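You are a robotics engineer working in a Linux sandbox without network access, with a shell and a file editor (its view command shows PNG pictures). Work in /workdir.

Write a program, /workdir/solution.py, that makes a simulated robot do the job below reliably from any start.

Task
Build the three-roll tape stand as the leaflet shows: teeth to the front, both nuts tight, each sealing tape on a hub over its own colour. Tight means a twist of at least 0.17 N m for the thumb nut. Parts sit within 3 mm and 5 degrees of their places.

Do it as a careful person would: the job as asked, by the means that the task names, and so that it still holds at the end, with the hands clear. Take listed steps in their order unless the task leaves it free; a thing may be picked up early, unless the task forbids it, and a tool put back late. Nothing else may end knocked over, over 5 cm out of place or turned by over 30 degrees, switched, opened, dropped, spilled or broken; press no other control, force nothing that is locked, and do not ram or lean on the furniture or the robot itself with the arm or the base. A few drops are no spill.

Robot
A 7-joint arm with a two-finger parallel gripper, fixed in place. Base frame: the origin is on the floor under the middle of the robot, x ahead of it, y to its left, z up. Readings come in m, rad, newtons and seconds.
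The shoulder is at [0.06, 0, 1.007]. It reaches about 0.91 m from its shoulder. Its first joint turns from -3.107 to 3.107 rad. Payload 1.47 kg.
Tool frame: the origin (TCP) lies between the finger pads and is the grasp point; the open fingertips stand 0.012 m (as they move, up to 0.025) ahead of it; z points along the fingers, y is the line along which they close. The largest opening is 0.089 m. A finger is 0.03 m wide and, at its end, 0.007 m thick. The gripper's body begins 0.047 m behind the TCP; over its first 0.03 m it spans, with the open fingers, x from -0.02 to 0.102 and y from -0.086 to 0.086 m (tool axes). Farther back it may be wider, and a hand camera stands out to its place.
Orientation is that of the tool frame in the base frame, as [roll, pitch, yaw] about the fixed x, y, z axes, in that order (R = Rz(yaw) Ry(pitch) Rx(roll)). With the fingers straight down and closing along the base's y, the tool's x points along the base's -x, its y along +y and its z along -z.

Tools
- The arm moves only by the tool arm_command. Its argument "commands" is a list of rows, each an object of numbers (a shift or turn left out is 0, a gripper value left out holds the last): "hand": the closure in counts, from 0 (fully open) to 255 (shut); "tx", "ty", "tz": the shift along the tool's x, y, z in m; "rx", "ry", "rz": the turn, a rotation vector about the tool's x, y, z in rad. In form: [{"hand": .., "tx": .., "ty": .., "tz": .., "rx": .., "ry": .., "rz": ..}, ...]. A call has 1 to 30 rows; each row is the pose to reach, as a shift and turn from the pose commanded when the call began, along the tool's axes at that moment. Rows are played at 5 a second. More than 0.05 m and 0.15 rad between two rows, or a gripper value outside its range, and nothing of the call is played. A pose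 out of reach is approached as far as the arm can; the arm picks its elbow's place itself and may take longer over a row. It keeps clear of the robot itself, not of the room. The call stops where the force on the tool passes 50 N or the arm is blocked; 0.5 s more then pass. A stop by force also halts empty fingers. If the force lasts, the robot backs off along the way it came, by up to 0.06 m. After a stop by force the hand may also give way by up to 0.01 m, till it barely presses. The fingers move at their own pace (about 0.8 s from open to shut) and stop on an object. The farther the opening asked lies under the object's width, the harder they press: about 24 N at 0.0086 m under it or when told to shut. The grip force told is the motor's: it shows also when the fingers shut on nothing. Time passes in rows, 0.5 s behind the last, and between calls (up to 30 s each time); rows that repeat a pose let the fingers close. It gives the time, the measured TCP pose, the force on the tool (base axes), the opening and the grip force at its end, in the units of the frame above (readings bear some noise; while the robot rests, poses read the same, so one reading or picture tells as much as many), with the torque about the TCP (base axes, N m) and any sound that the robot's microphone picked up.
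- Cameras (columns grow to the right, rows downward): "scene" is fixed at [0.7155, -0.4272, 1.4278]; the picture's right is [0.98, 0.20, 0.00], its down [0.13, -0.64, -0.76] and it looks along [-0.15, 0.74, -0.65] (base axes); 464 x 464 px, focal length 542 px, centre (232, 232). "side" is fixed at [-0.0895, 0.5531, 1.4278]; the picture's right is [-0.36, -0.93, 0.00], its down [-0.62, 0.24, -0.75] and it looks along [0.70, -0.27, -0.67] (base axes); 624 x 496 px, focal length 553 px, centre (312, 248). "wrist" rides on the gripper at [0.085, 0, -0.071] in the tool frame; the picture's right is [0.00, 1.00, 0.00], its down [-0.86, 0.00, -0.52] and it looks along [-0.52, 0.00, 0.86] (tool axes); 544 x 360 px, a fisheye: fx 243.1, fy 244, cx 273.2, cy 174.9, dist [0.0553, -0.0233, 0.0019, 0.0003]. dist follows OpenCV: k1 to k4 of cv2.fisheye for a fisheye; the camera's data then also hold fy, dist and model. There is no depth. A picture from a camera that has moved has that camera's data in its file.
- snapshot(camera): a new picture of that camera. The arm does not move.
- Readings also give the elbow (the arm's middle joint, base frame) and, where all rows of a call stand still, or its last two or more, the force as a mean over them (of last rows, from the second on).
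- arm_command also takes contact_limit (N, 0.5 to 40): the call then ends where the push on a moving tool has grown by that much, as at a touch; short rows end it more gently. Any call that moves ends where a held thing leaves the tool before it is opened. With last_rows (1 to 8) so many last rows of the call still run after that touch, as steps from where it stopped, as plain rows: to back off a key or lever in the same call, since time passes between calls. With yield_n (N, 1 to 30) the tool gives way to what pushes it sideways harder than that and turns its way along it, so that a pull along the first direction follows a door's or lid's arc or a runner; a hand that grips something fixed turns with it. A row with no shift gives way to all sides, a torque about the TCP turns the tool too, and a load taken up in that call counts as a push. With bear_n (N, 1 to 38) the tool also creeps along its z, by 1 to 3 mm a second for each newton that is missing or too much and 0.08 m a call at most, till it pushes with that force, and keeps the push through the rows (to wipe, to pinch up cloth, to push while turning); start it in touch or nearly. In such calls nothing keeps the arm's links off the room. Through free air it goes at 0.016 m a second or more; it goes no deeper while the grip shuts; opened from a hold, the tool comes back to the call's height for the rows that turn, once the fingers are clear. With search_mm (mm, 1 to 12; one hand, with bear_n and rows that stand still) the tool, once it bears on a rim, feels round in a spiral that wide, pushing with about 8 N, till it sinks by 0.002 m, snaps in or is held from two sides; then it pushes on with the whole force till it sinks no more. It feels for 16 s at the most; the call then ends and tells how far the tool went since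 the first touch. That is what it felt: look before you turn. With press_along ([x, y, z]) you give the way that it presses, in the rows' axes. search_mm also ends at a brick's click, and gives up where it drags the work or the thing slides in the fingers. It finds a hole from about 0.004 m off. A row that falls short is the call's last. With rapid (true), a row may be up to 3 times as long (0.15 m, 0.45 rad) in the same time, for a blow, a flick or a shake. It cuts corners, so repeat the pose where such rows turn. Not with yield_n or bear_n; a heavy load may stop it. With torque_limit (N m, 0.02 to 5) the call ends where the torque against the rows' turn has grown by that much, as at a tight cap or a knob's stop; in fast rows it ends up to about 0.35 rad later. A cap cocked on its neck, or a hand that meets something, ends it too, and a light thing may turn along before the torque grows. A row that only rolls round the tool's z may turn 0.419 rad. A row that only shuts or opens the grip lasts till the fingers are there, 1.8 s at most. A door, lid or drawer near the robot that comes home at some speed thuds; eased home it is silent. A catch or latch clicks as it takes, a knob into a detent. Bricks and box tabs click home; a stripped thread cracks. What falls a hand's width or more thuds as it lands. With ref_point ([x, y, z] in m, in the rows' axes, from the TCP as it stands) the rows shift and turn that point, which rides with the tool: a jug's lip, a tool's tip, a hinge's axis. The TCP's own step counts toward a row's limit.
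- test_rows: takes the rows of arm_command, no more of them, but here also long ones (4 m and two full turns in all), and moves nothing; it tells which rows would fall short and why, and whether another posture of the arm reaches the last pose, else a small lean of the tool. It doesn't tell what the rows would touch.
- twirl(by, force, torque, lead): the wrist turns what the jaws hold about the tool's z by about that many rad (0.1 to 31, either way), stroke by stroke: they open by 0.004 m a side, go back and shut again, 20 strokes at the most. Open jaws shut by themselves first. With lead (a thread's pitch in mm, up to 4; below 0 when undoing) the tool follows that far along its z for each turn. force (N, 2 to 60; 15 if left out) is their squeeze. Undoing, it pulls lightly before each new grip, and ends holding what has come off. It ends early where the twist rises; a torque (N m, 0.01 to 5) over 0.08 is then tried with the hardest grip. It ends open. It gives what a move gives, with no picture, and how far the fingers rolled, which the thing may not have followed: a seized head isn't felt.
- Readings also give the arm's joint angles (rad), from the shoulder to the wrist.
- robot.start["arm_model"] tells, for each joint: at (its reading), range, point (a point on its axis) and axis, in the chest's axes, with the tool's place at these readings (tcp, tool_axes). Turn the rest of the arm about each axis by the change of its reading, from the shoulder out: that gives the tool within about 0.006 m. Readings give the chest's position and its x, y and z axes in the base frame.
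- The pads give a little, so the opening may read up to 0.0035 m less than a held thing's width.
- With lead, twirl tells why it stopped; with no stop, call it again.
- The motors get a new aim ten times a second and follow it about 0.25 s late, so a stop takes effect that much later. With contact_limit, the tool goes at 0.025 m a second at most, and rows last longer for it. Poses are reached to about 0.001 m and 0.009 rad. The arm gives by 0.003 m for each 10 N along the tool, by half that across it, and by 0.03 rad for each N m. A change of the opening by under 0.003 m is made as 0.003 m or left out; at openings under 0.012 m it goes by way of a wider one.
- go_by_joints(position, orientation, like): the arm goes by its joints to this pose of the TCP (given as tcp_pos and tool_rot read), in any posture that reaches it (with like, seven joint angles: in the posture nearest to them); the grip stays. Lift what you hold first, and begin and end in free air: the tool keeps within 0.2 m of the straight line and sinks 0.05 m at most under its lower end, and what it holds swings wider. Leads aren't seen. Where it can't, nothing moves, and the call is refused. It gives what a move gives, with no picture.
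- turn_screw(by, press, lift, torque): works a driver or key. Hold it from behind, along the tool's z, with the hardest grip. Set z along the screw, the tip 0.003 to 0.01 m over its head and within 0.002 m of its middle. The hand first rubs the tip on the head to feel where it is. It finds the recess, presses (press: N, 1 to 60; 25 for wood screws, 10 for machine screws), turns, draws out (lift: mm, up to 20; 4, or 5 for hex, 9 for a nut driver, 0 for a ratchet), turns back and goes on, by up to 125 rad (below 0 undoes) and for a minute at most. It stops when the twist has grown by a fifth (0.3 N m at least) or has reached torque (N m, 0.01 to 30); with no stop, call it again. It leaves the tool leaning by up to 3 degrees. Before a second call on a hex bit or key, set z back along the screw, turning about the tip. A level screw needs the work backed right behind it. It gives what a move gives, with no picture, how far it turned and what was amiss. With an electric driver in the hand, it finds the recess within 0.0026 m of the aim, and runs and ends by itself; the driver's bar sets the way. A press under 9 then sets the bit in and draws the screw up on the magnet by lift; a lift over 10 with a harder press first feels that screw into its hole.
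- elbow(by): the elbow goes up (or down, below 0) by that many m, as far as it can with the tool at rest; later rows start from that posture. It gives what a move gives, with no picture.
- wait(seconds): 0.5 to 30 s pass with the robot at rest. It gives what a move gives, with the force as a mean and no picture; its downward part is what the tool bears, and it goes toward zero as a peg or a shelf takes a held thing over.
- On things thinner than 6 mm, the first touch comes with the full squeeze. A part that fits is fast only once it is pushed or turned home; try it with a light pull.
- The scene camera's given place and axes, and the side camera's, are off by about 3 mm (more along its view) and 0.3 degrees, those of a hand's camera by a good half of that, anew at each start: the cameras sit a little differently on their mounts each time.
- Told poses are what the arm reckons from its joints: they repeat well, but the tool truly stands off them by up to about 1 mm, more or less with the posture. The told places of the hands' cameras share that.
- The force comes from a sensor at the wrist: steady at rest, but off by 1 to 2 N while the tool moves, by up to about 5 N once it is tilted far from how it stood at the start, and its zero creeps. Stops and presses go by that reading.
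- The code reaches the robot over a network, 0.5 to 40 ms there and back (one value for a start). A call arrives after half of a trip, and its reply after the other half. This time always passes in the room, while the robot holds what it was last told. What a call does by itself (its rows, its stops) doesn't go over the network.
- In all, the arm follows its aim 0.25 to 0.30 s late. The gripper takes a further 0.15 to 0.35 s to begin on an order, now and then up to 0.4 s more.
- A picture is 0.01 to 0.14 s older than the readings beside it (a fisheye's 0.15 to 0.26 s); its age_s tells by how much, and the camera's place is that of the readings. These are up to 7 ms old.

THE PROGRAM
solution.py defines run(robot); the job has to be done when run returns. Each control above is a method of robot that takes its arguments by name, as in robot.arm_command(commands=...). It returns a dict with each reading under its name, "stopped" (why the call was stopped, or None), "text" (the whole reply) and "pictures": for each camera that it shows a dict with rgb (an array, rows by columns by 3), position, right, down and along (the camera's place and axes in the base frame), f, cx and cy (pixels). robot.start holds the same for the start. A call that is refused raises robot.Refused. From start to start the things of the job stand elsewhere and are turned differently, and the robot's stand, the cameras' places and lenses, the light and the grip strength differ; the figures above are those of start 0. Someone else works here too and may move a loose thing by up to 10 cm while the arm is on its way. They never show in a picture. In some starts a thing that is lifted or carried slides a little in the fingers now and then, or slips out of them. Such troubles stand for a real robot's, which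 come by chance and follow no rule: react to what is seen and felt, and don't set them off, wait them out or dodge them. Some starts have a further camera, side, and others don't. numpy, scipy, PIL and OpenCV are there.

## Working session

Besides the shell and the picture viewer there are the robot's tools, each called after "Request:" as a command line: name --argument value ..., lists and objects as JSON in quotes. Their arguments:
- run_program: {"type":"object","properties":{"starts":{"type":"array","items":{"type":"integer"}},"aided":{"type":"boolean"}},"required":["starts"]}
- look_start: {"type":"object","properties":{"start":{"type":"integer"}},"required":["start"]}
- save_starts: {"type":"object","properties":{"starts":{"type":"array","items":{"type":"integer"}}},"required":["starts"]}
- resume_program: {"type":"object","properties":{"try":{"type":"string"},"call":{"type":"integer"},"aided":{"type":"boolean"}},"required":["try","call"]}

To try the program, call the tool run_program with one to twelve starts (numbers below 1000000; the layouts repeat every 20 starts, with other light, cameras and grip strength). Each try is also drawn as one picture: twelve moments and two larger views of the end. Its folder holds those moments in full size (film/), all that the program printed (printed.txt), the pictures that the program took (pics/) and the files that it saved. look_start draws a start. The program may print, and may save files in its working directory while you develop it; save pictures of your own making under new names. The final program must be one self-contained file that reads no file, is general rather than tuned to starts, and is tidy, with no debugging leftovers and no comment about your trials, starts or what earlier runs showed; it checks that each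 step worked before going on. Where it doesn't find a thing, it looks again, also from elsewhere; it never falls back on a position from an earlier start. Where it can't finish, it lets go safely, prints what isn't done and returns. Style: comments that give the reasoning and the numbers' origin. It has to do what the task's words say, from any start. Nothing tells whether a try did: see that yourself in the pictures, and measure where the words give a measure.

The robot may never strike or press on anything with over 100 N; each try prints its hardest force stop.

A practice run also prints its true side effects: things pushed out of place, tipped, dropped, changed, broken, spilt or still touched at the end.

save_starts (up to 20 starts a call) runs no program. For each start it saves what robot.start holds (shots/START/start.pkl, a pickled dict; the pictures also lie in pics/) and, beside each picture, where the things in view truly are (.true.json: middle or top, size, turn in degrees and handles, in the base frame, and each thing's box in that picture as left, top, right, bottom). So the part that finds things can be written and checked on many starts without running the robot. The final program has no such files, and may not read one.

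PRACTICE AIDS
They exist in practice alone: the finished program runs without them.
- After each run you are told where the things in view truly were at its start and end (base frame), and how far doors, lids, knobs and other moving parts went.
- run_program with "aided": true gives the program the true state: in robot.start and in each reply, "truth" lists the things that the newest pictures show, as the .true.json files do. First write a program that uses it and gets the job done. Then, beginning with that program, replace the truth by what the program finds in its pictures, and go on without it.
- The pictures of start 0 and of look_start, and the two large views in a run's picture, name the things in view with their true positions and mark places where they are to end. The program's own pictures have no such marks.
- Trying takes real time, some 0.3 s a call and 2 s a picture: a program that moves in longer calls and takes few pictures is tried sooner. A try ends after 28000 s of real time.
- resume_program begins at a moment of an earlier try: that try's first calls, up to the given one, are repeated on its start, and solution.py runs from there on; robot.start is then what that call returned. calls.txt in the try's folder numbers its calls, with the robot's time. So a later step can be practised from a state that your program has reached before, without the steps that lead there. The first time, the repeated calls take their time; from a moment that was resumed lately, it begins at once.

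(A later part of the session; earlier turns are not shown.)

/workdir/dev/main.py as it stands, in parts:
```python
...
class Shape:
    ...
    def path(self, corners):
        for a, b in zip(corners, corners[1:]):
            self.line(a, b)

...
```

View /workdir/v/a.png

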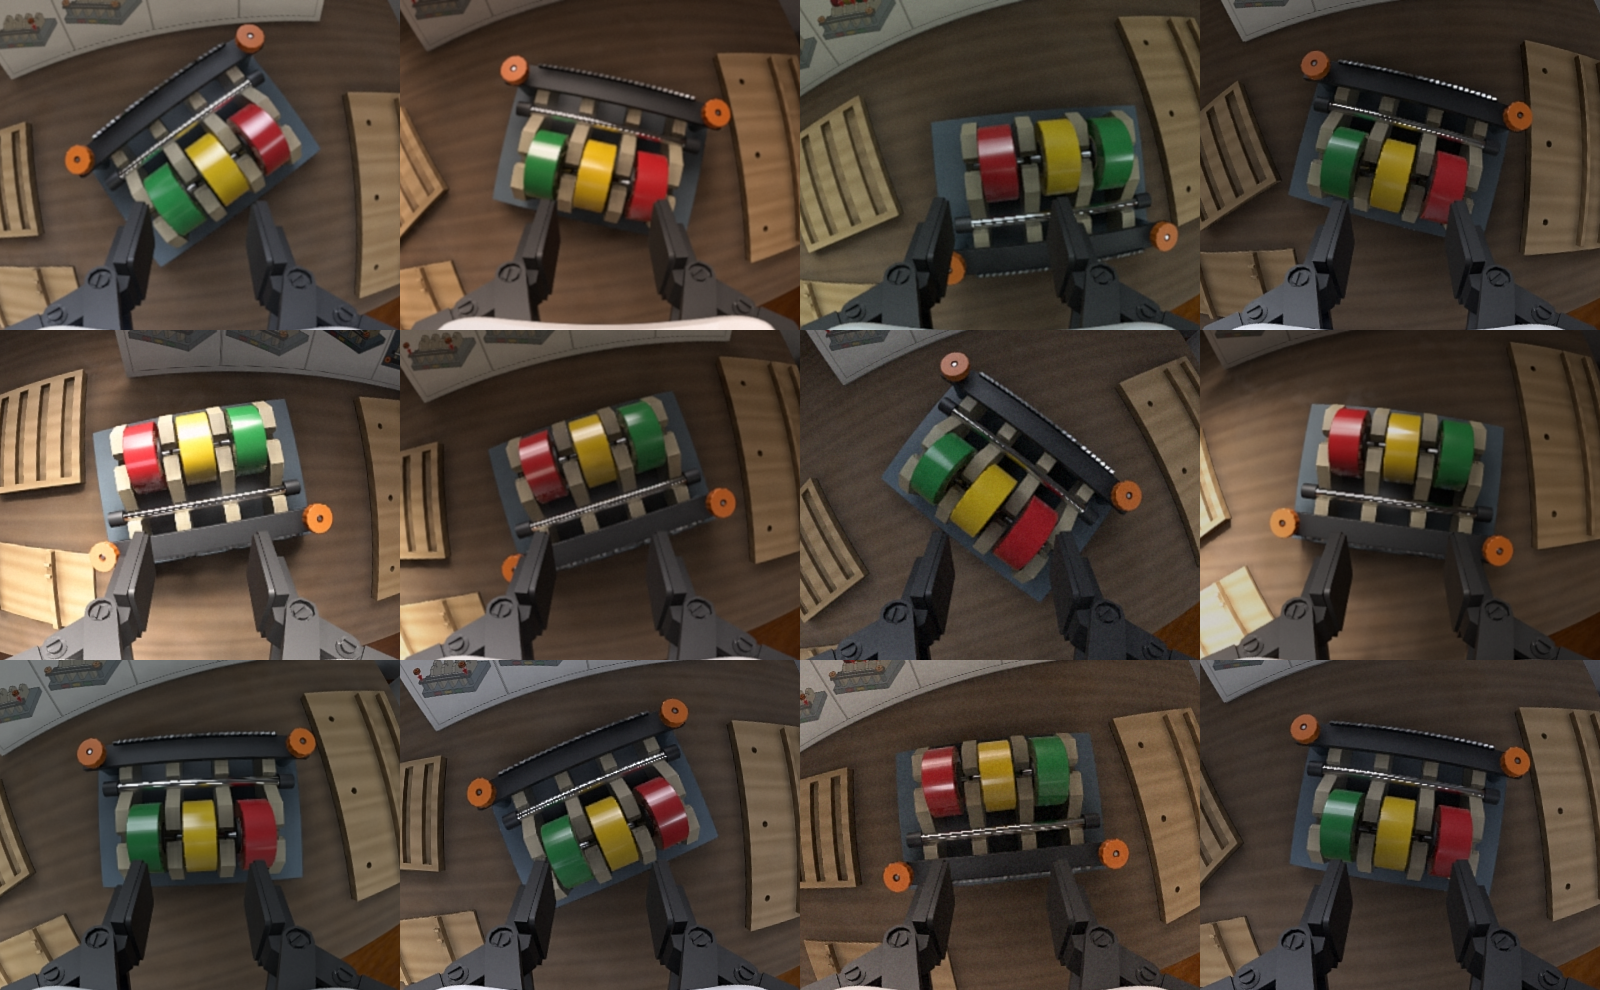

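```bash
cd /workdir; cut -d' ' -f4- runs/033_start101/calls.txt | sort | uniq -c | sort -rn | head; ls runs/033_start101/pics | head -12; ls runs/033_start101/pics | wc -l; python - <<'EOF'
from PIL import Image,ImageDraw
import glob,os
R=['033_start100','033_start101','033_start111','034_start117']
W=Image.new('RGB',(1600,4*270))
for j,r in enumerate(R):
    f=sorted(glob.glob(f'runs/{r}/film/*.png'))
    print(r,Image.open(f[0]).size,[os.path.basename(x) for x in f])
EOF
```

```text
    266 arm_command
    176 wait
    124 go_by_joints
    111 snapshot
     14 twirl
000_scene.json
000_scene.png
000_side.json
000_side.png
000_wrist.json
000_wrist.png
016_wrist.json
016_wrist.png
022_wrist.json
022_wrist.png
028_wrist.json
028_wrist.png
228
033_start100 (640, 400) ['00_0s.png', '01_47s.png', '02_88s.png', '03_158s.png', '04_255s.png', '05_397s.png', '06_604s.png', '07_829s.png', '08_1160s.png', '09_1383s.png', '10_1615s.png', '11_1819s.png']
033_start101 (640, 400) ['00_0s.png', '01_38s.png', '02_88s.png', '03_136s.png', '04_213s.png', '05_295s.png', '06_365s.png', '07_510s.png', '08_719s.png', '09_936s.png', '10_1095s.png', '11_1223s.png']
033_start111 (640, 400) ['00_0s.png', '01_37s.png', '02_84s.png', '03_130s.png', '04_199s.png', '05_277s.png', '06_341s.png', '07_516s.png', '08_776s.png', '09_1012s.png', '10_1182s.png', '11_1318s.png']
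034_start117 (640, 400) ['00_0s.png', '01_35s.png', '02_87s.png', '03_159s.png', '04_251s.png', '05_386s.png', '06_486s.png', '07_667s.png', '08_938s.png', '09_1175s.png', '10_1401s.png', '11_1564s.png']
```

```bash
cd /workdir; cat > dev/sheet.py <<'EOF'
from PIL import Image,ImageDraw
import glob,os,sys
r,out=sys.argv[1:3];a,b=map(int,sys.argv[3:5]) if len(sys.argv)>3 else (0,999)
f=sorted(glob.glob(f'runs/{r}/pics/*wrist*.png'),key=lambda p:int(os.path.basename(p).split('_')[0]))[a:b]
w,h,c=(160,120,11) if len(f)>40 else (290,218,6)
W=Image.new('RGB',(w*c,h*((len(f)+c-1)//c)))
for i,p in enumerate(f):
    im=Image.open(p).convert('RGB').crop((52,0,492,330)).resize((w,h),Image.LANCZOS);ImageDraw.Draw(im).text((2,2),str(i+a),fill='yellow');W.paste(im,((i%c)*w,(i//c)*h))
W.save(out)
EOF
python dev/sheet.py 033_start101 v/a.png 16 130; python dev/sheet.py 033_start111 v/b.png 16 130; python dev/sheet.py 034_start117 v/c.png 16 150; python dev/sheet.py 033_start100 v/d.png 16 104
```

```text
(no output)
```

View /workdir/v/a.png

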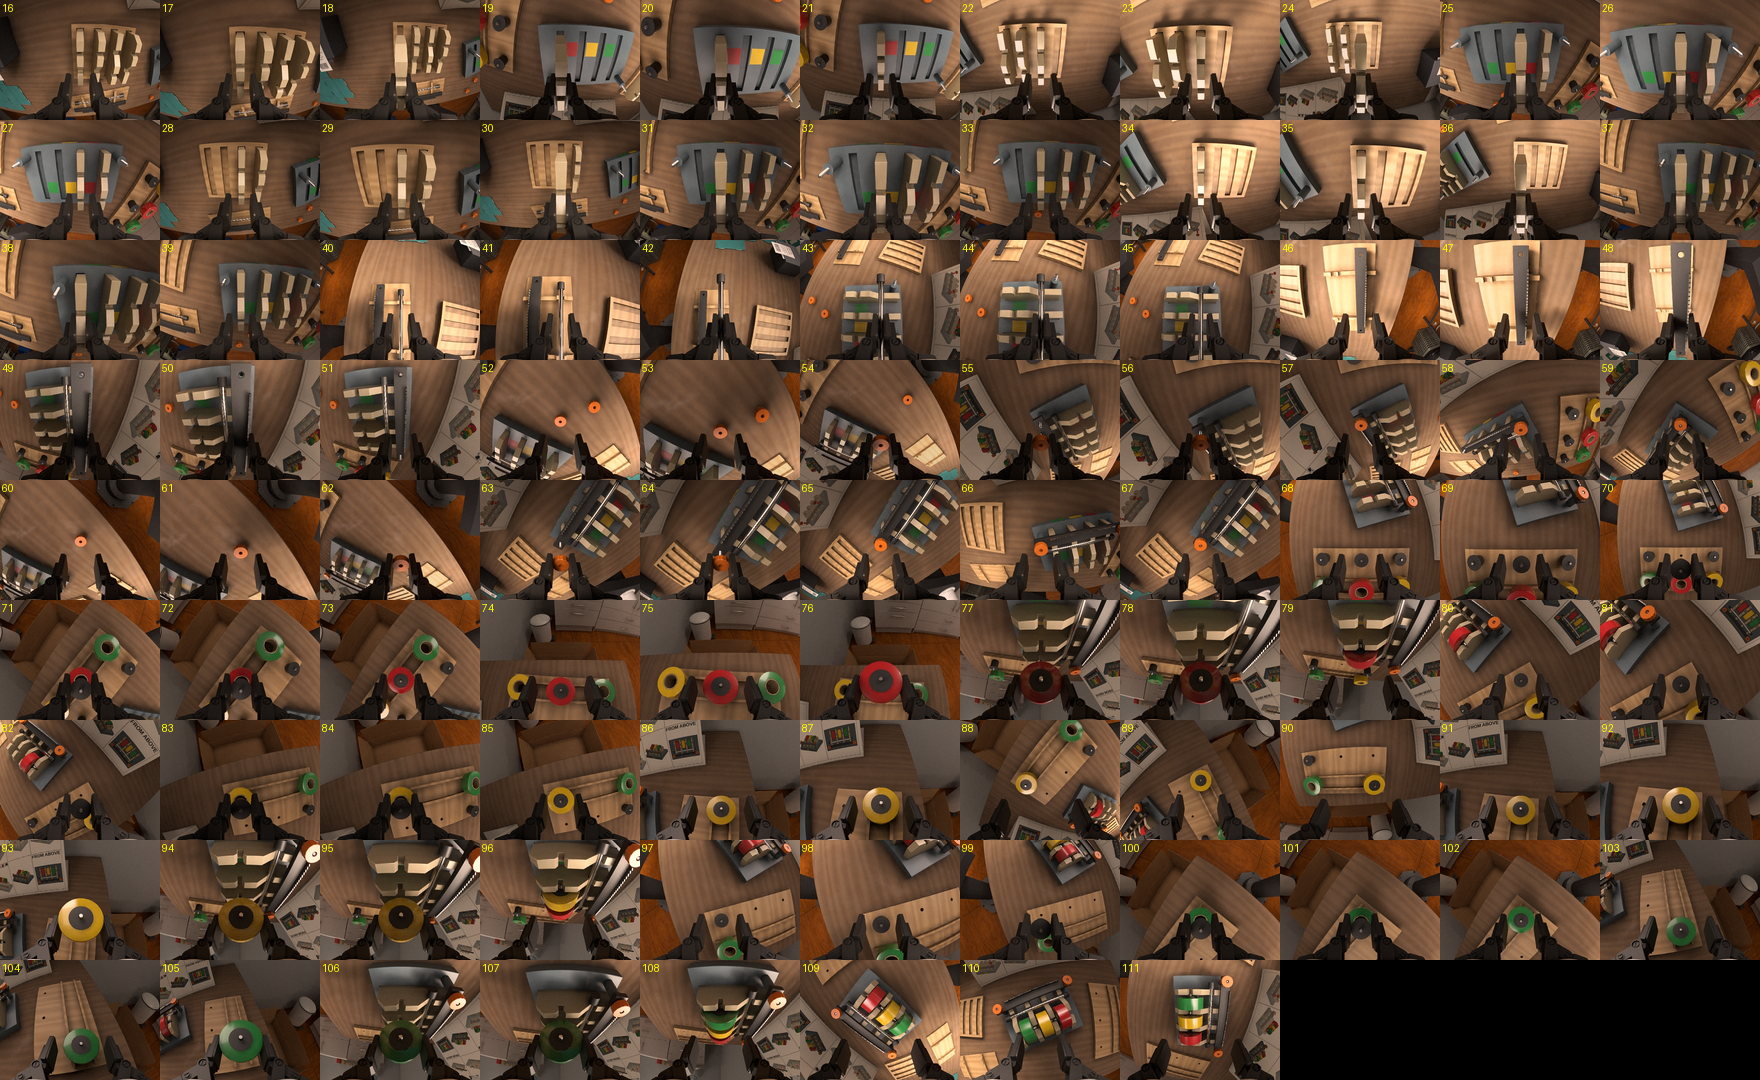

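View /workdir/v/b.png

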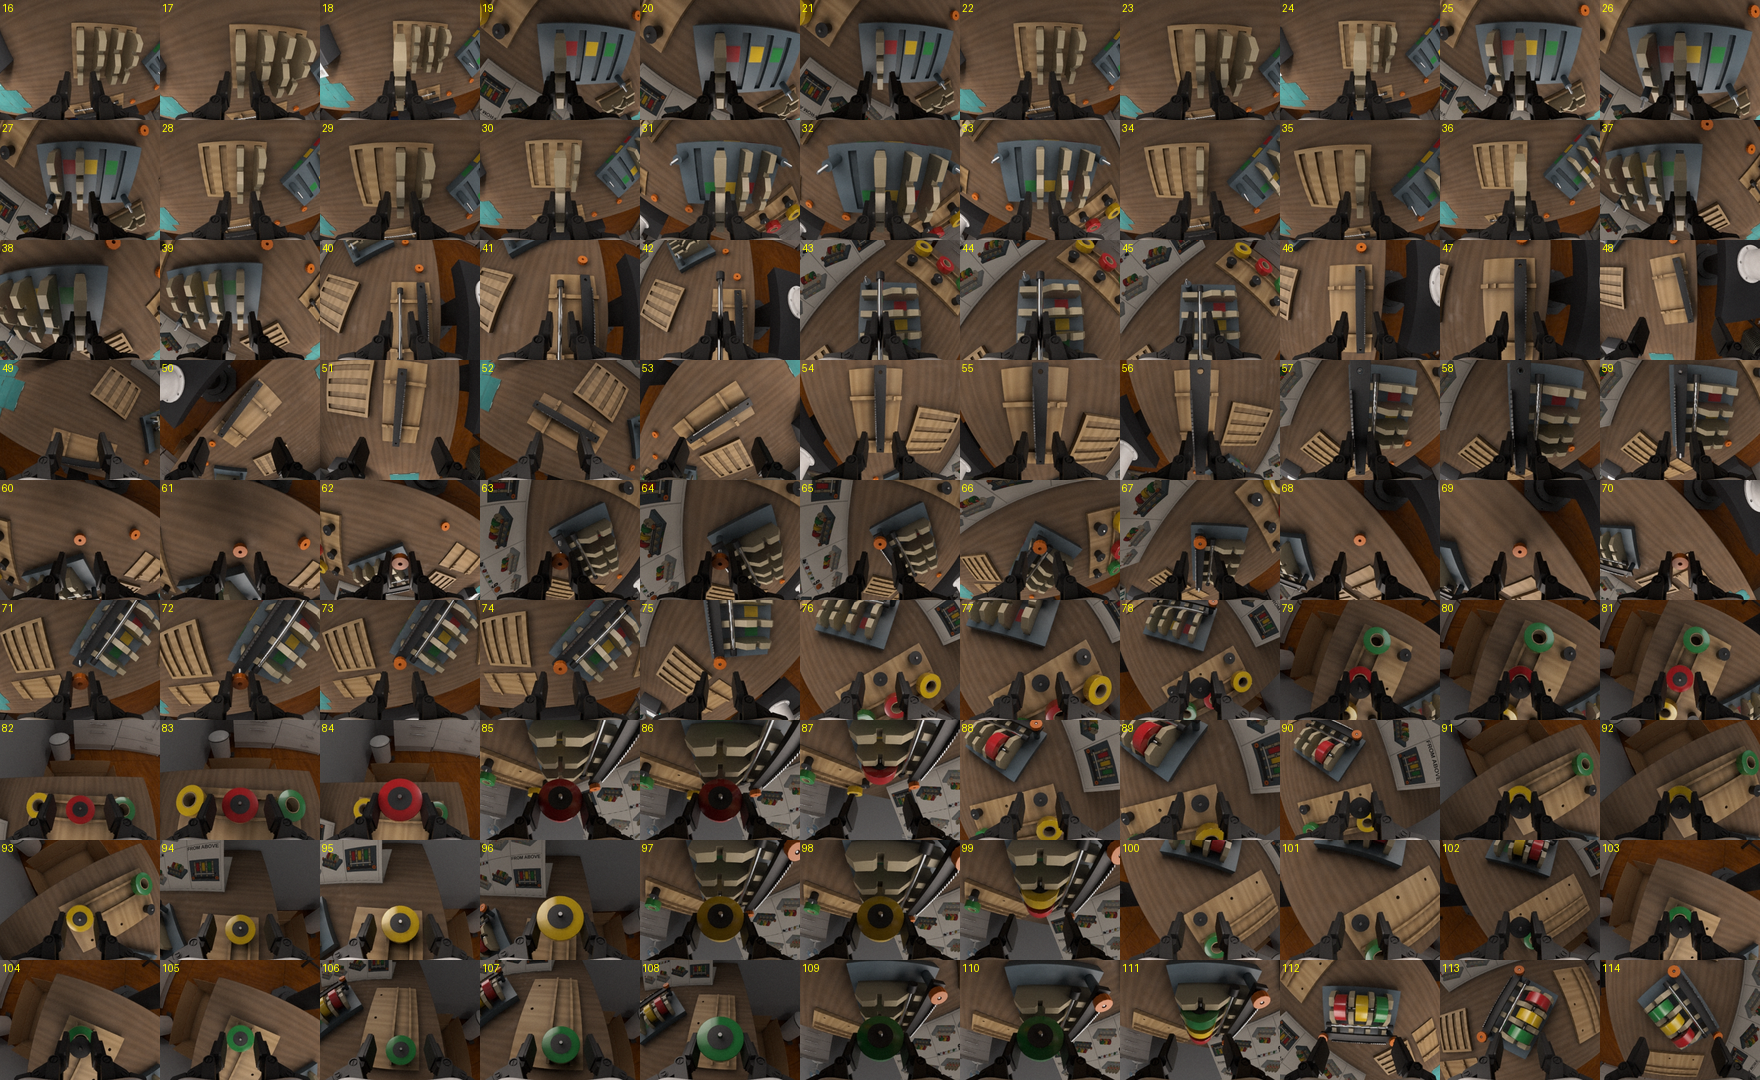

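View /workdir/v/c.png

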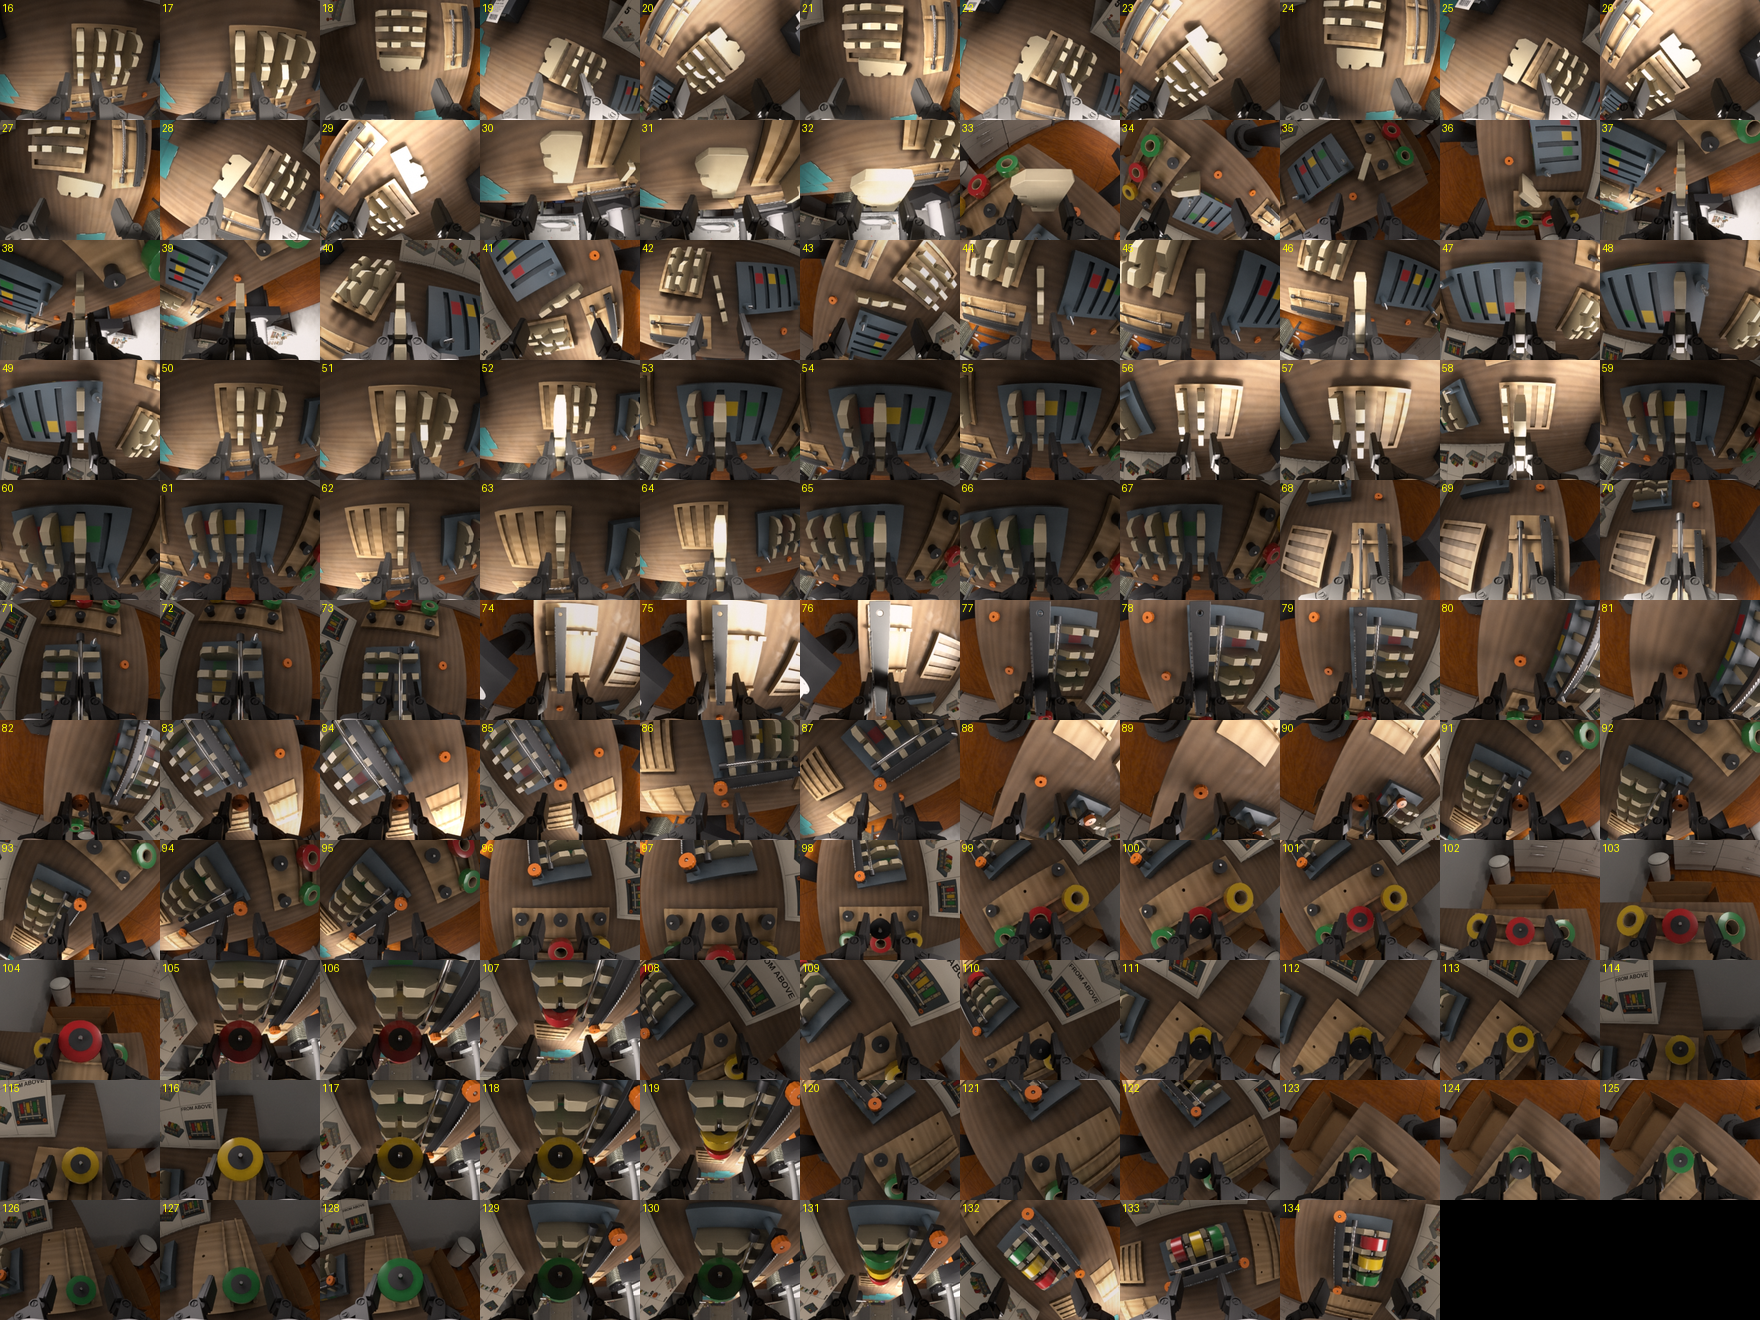

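View /workdir/v/d.png

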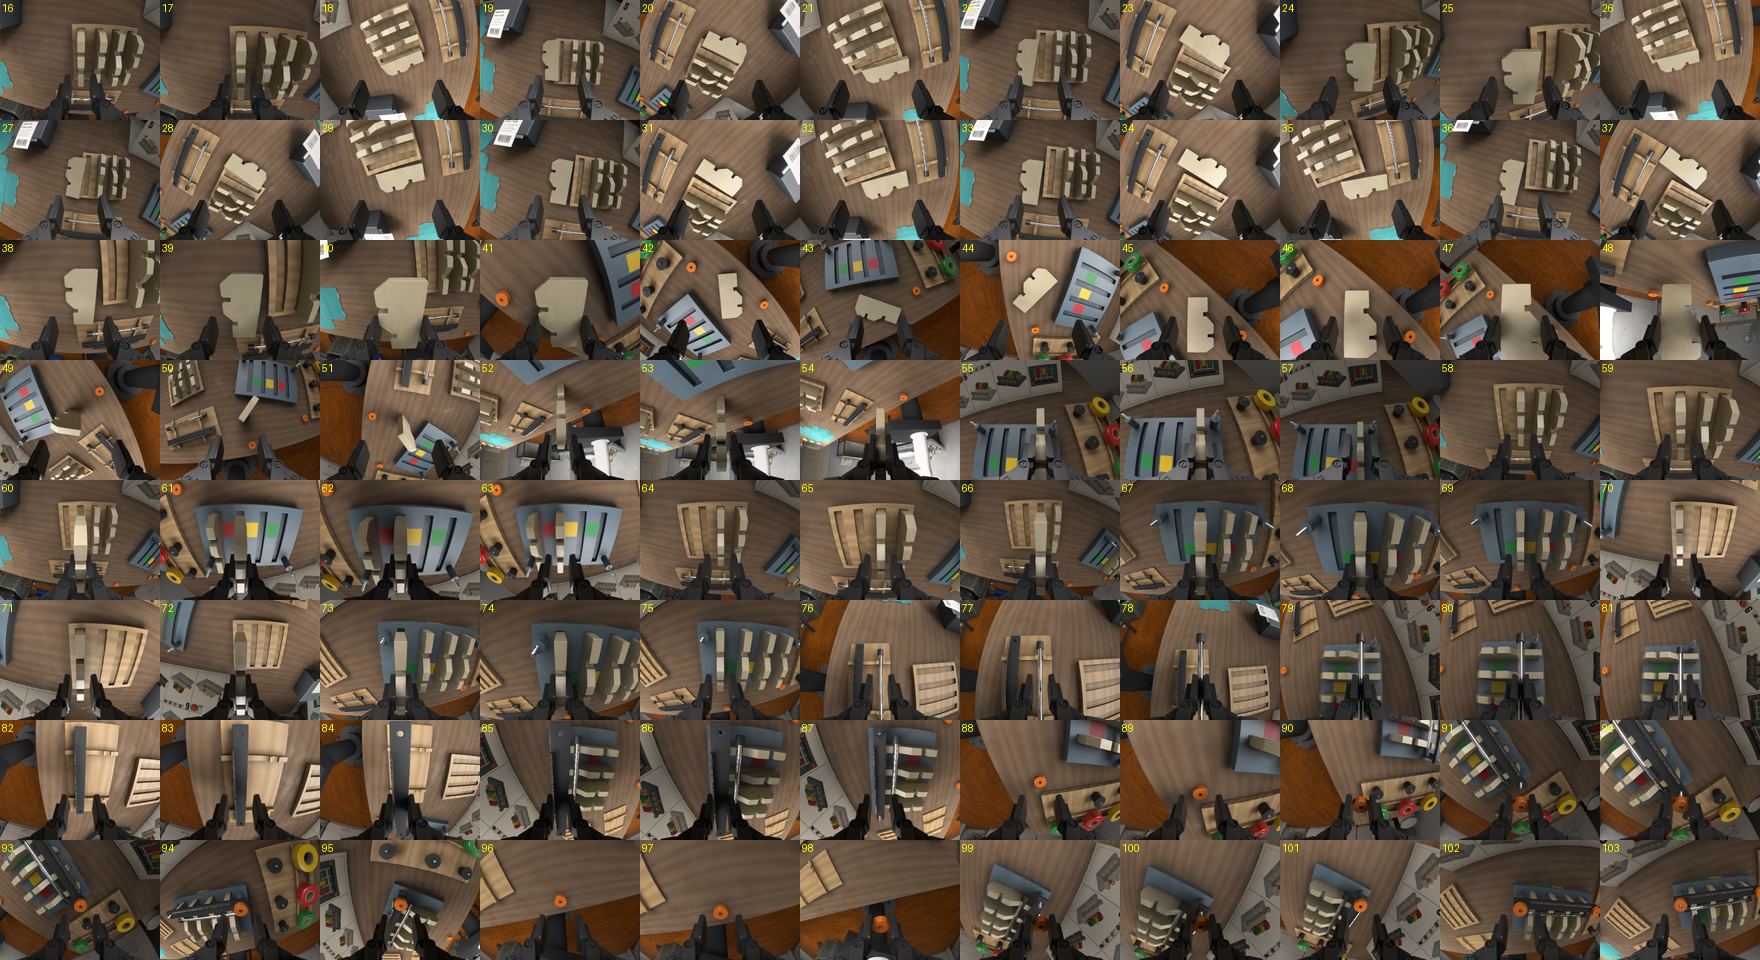

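```bash
cd /workdir; for d in runs/033_* runs/034_*; do echo -n "$(basename $d):$(ls $d/pics/*wrist.png | wc -l) "; done; echo; python - <<'EOF'
from PIL import Image,ImageDraw
import glob,os
rows=[('033_start105',16),('034_start113',16),('034_start115',16),('034_start431773',16),('033_start106',52),('033_start106',63),('033_start106',74),('034_start116',52),('034_start113',59)]
w,h,c=160,120,11
W=Image.new('RGB',(w*c,h*len(rows)))
for j,(r,a) in enumerate(rows):
    f=sorted(glob.glob(f'runs/{r}/pics/*wrist*.png'),key=lambda p:int(os.path.basename(p).split('_')[0]))[a:a+c]
    for i,p in enumerate(f):
        im=Image.open(p).convert('RGB').crop((52,0,492,330)).resize((w,h),Image.LANCZOS);ImageDraw.Draw(im).text((2,2),f'{r[9:]}:{i+a}',fill='yellow');W.paste(im,(i*w,j*h))
W.save('v/a.png')
EOF
```

```text
033_start100:156 033_start101:112 033_start102:115 033_start103:107 033_start104:111 033_start105:115 033_start106:128 033_start107:112 033_start108:114 033_start109:107 033_start110:107 033_start111:115 034_start112:107 034_start113:130 034_start114:116 034_start115:115 034_start116:115 034_start117:135 034_start118:107 034_start119:107 034_start431773:119 034_start52861:107 034_start7340:109 034_start90402:115 
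```

View /workdir/v/a.png

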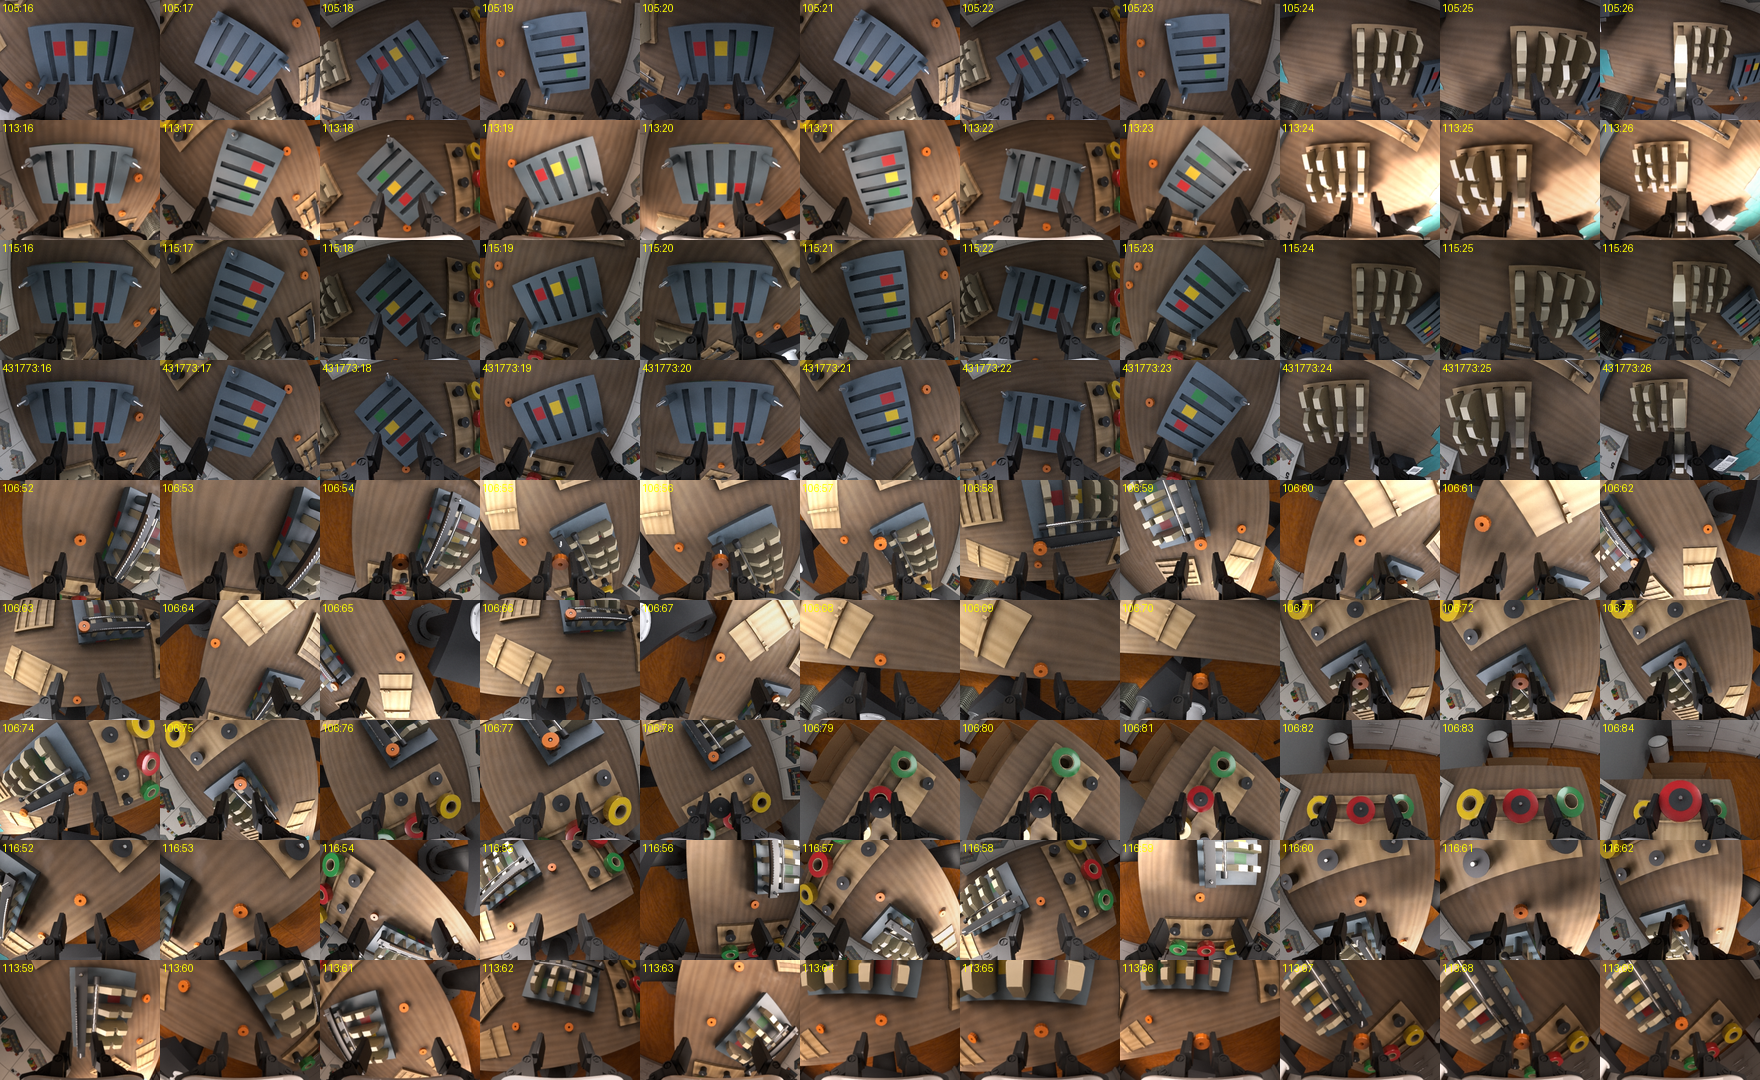

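```bash
cd /workdir; python - <<'EOF'
from PIL import Image,ImageDraw
import glob,os
rows=[('033_start106',85),('033_start106',96),('033_start106',107),('033_start106',118),('033_start100',104),('033_start100',115),('033_start100',126),('033_start100',137),('033_start100',148)]
w,h,c=160,120,11
W=Image.new('RGB',(w*c,h*len(rows)))
for j,(r,a) in enumerate(rows):
    f=sorted(glob.glob(f'runs/{r}/pics/*wrist*.png'),key=lambda p:int(os.path.basename(p).split('_')[0]))[a:a+c]
    for i,p in enumerate(f):
        im=Image.open(p).convert('RGB').crop((52,0,492,330)).resize((w,h),Image.LANCZOS);ImageDraw.Draw(im).text((2,2),f'{r[9:]}:{i+a} #{os.path.basename(p)[:-10]}',fill='yellow');W.paste(im,(i*w,j*h))
W.save('v/a.png')
EOF
```

```text
(no output)
```

View /workdir/v/a.png

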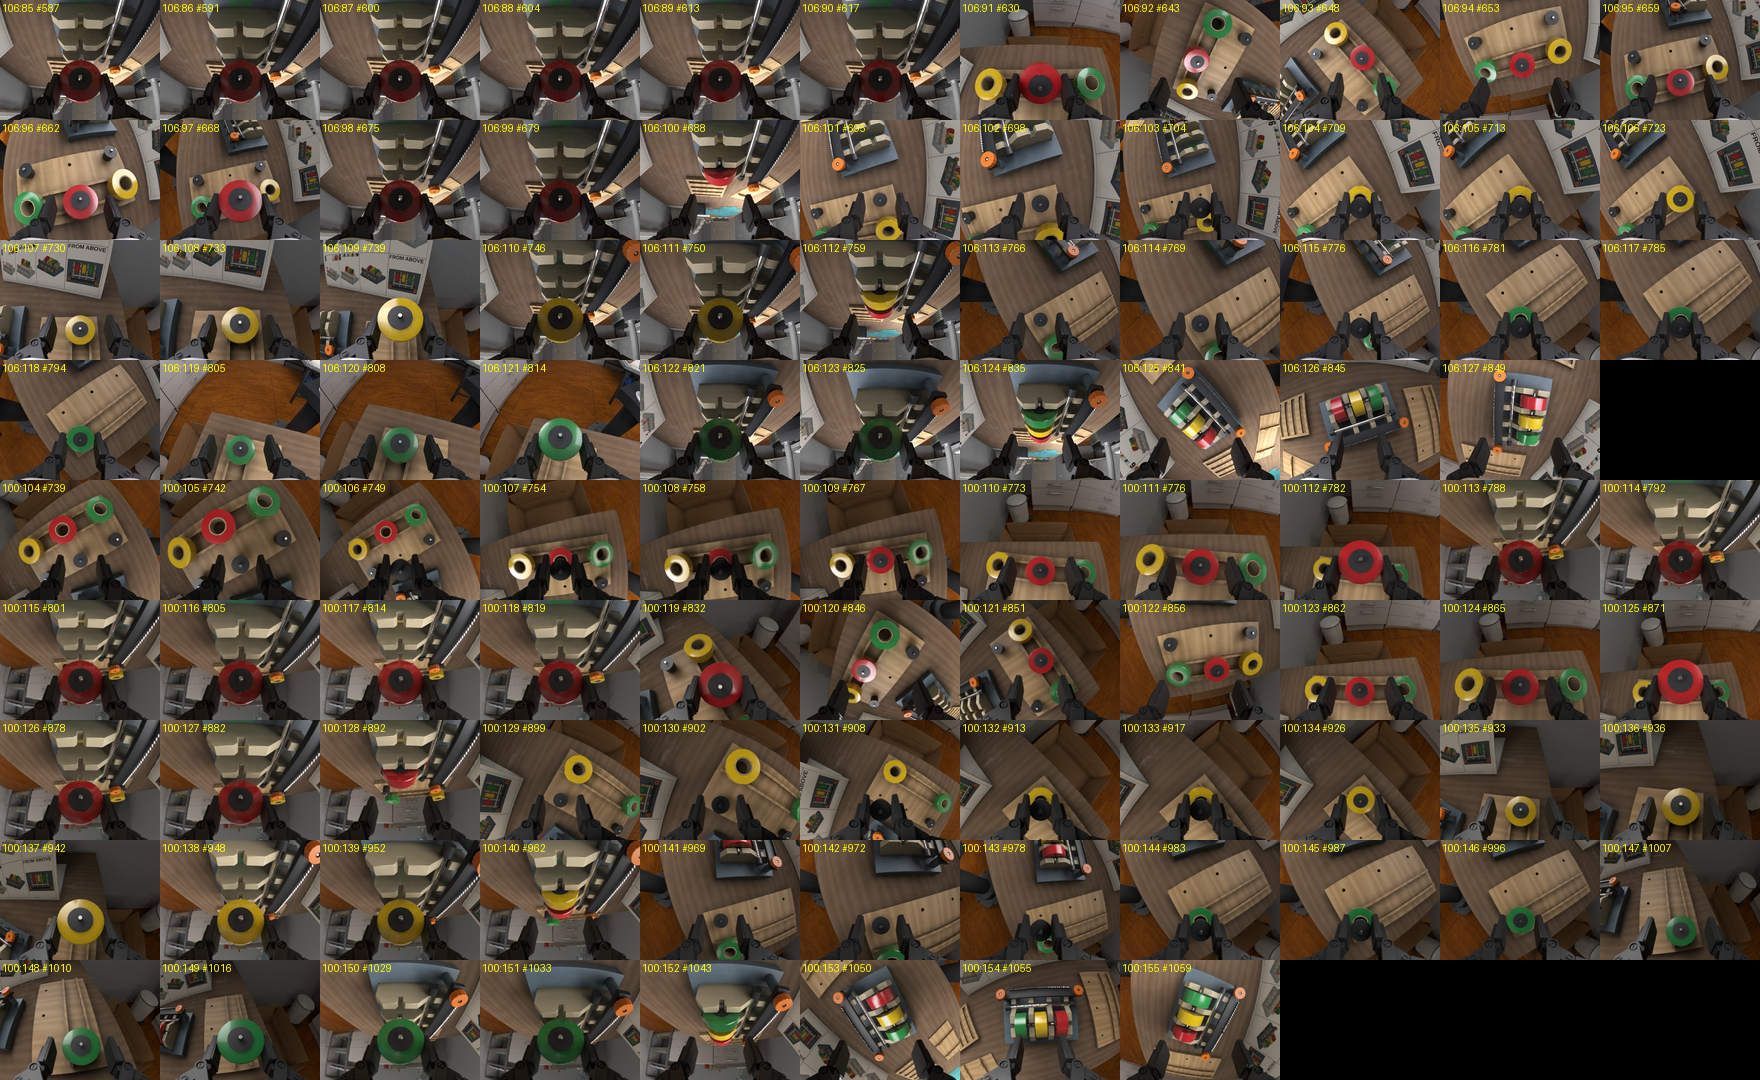

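```bash
cd /workdir; cp solution.py old/final_24of24.py; for r in 033_start106:84:91 033_start100:112:119; do IFS=: read d a b <<< $r; echo $d; awk -v a=$a -v b=$b '/snapshot/{n++} n>=a&&n<b{printf "%s %s %s%s; ",$1,$2,substr($4,1,4),(/snapshot/?"#" n:"")}' runs/$d/calls.txt; echo; done
cat > solution.py <<'EOF'
def run(robot):
    for k in ('t','tcp_pos','tool_rot','ft_force','wrist_torque','width','joint angles','stopped'): print(k,robot.start.get(k))
    print(robot.start['text'][:300] if robot.start.get('stopped') else '')
    for t in robot.snapshot(camera='wrist').get('truth',[]):
        if t['centre'][2]>0.77: print(t['name'],t['centre'],t['yaw'],t['tilt'])
    for c in ('scene','side'):
        try: robot.snapshot(camera=c)
        except robot.Refused: pass
EOF
```

```text
033_start106
530 1002.0 snap#84; 531 1003.0 wait; 532 1004.7 go_b; 533 1006.2 go_b; 534 1008.1 arm_; 535 1009.1 wait; 536 1009.2 snap#85; 537 1010.2 wait; 538 1011.2 arm_; 539 1012.2 wait; 540 1012.2 snap#86; 541 1013.2 wait; 542 1014.5 arm_; 543 1015.5 arm_; 544 1016.5 arm_; 545 1017.9 arm_; 546 1019.1 go_b; 547 1021.0 arm_; 548 1022.0 wait; 549 1022.1 snap#87; 550 1023.1 wait; 551 1024.1 arm_; 552 1025.1 wait; 553 1025.1 snap#88; 554 1026.1 wait; 555 1027.3 arm_; 556 1028.3 arm_; 557 1029.3 arm_; 558 1030.7 arm_; 559 1031.9 go_b; 560 1033.8 arm_; 561 1034.9 wait; 562 1034.9 snap#89; 563 1035.9 wait; 564 1037.1 arm_; 565 1038.1 wait; 566 1038.1 snap#90; 567 1039.2 wait; 568 1040.4 arm_; 569 1041.1 go_b; 570 1042.0 arm_; 571 1042.8 go_b; 572 1043.8 wait; 573 1045.3 arm_; 574 1046.8 go_b; 575 1048.0 go_b; 576 1051.0 arm_; 577 1052.0 wait; 
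033_start100
730 1495.1 snap#112; 731 1496.1 wait; 732 1499.1 go_b; 733 1501.9 go_b; 734 1504.0 arm_; 735 1505.0 wait; 736 1505.0 snap#113; 737 1506.0 wait; 738 1507.1 arm_; 739 1508.1 wait; 740 1508.1 snap#114; 741 1509.1 wait; 742 1510.3 arm_; 743 1511.4 arm_; 744 1512.5 arm_; 745 1513.8 arm_; 746 1515.2 go_b; 747 1517.3 arm_; 748 1518.3 wait; 749 1518.3 snap#115; 750 1519.3 wait; 751 1520.5 arm_; 752 1521.5 wait; 753 1521.5 snap#116; 754 1522.6 wait; 755 1523.8 arm_; 756 1524.8 arm_; 757 1525.8 arm_; 758 1527.2 arm_; 759 1528.6 go_b; 760 1530.7 arm_; 761 1531.7 wait; 762 1531.7 snap#117; 763 1532.7 wait; 764 1534.0 arm_; 765 1535.0 wait; 766 1535.0 snap#118; 767 1536.0 wait; 768 1537.2 arm_; 769 1538.0 go_b; 770 1538.9 arm_; 771 1539.7 go_b; 772 1540.7 wait; 773 1542.3 arm_; 774 1543.7 go_b; 775 1545.1 go_b; 776 1546.8 go_b; 777 1548.1 arm_; 778 1549.1 wait; 
```

Request:
resume_program --try "033_start106" --call 542 --aided true

```text
start 106: the program ran to its end; ended at 1015 s after 3 calls; force stops 0; side effects: ts red is still touched; picture: runs/035_start106/film.png
truly, at the start (base frame, m): tape stand base middle [0.519, 0.275, 0.769], turned -41.0 degrees; cheek plate middle [0.355, 0.523, 0.764], turned -48.0 degrees; cheek plate middle [0.379, 0.496, 0.764], turned -48.0 degrees; cheek plate middle [0.403, 0.469, 0.764], turned 132.0 degrees; cheek plate middle [0.427, 0.443, 0.764], turned -48.0 degrees; sealing tape middle [0.647, 0.043, 0.767], turned -44.0 degrees; roll hub middle [0.531, 0.029, 0.756], turned -44.0 degrees; sealing tape middle [0.709, 0.109, 0.767], turned -44.0 degrees; roll hub middle [0.593, 0.094, 0.756], turned -44.0 degrees; sealing tape middle [0.585, -0.022, 0.767], turned -44.0 degrees; roll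 hub middle [0.655, 0.16, 0.756], turned -44.0 degrees; guide rod middle [0.261, 0.36, 0.75], turned -73.0 degrees; tear bar middle [0.214, 0.345, 0.754], turned -73.0 degrees; thumb nut middle [0.332, 0.231, 0.737], turned -29.0 degrees; thumb nut middle [0.446, 0.166, 0.737], turned 9.0 degrees; cheek holder middle [0.391, 0.483, 0.737], turned -48.0 degrees
truly, at the end (base frame, m): tape stand base middle [0.519, 0.275, 0.769], turned -41.0 degrees; cheek plate middle [0.47, 0.316, 0.772], turned -41.0 degrees; cheek plate middle [0.503, 0.29, 0.772], turned -41.0 degrees; cheek plate middle [0.535, 0.262, 0.772], turned -41.0 degrees; cheek plate middle [0.567, 0.235, 0.772], turned -41.0 degrees; sealing tape middle [0.504, 0.32, 0.813], turned 52.0 degrees; roll hub middle [0.531, 0.029, 0.756], turned -44.0 degrees; sealing tape middle [0.709, 0.109, 0.767], turned -44.0 degrees; roll hub middle [0.504, 0.32, 0.813], turned 54.0 degrees; sealing tape middle [0.585, -0.022, 0.767], turned -44.0 degrees; roll hub middle [0.655, 0.16, 0.756], turned -44.0 degrees; guide rod middle [0.504, 0.259, 0.782], turned -40.0 degrees; tear bar middle [0.485, 0.238, 0.796], turned -41.0 degrees; thumb nut middle [0.553, 0.18, 0.803], turned -177.0 degrees; thumb nut middle [0.419, 0.295, 0.803], turned -76.0 degrees; cheek holder middle [0.391, 0.483, 0.737], turned -48.0 degrees
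t 1014.5
tcp_pos [0.5121, 0.3127, 0.8314]
tool_rot [-3.133, 0.525, -0.71]
ft_force [-1.2, -0.1, 2.6]
wrist_torque [-0.04, -0.18, -0.01]
width 0.0581
joint angles [0.335, 0.583, 0.11, 1.67, 0.459, 1.155, 0.902]
stopped None

cheek plate [0.47, 0.316, 0.772] -41.0 0
cheek plate [0.503, 0.29, 0.772] -41.0 0
cheek plate [0.535, 0.262, 0.772] -41.0 0
cheek plate [0.567, 0.235, 0.772] -41.0 0
sealing tape [0.504, 0.32, 0.813] 52.0 90
roll hub [0.504, 0.32, 0.813] 54.0 88
guide rod [0.504, 0.259, 0.782] -40.0 9
tear bar [0.485, 0.238, 0.796] -41.0 0
thumb nut [0.553, 0.18, 0.803] -177.0 0
thumb nut [0.419, 0.295, 0.803] -76.0 0
```

```bash
cd /workdir; ls runs/035_start106/pics; python - <<'EOF'
from PIL import Image
import glob
f=sorted(glob.glob('runs/035_start106/pics/*.png'))
ims=[Image.open(p).convert('RGB') for p in f[-3:]]
ims=[im.resize((im.width*3//2,im.height*3//2),Image.LANCZOS) for im in ims]
W=Image.new('RGB',(sum(i.width for i in ims),max(i.height for i in ims)));x=0
for i in ims: W.paste(i,(x,0));x+=i.width
W.save('v/a.png');print(f,W.size)
EOF
```

```text
595_wrist.json
595_wrist.png
596_scene.json
596_scene.png
597_side.json
597_side.png
['runs/035_start106/pics/595_wrist.png', 'runs/035_start106/pics/596_scene.png', 'runs/035_start106/pics/597_side.png'] (2448, 744)
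```

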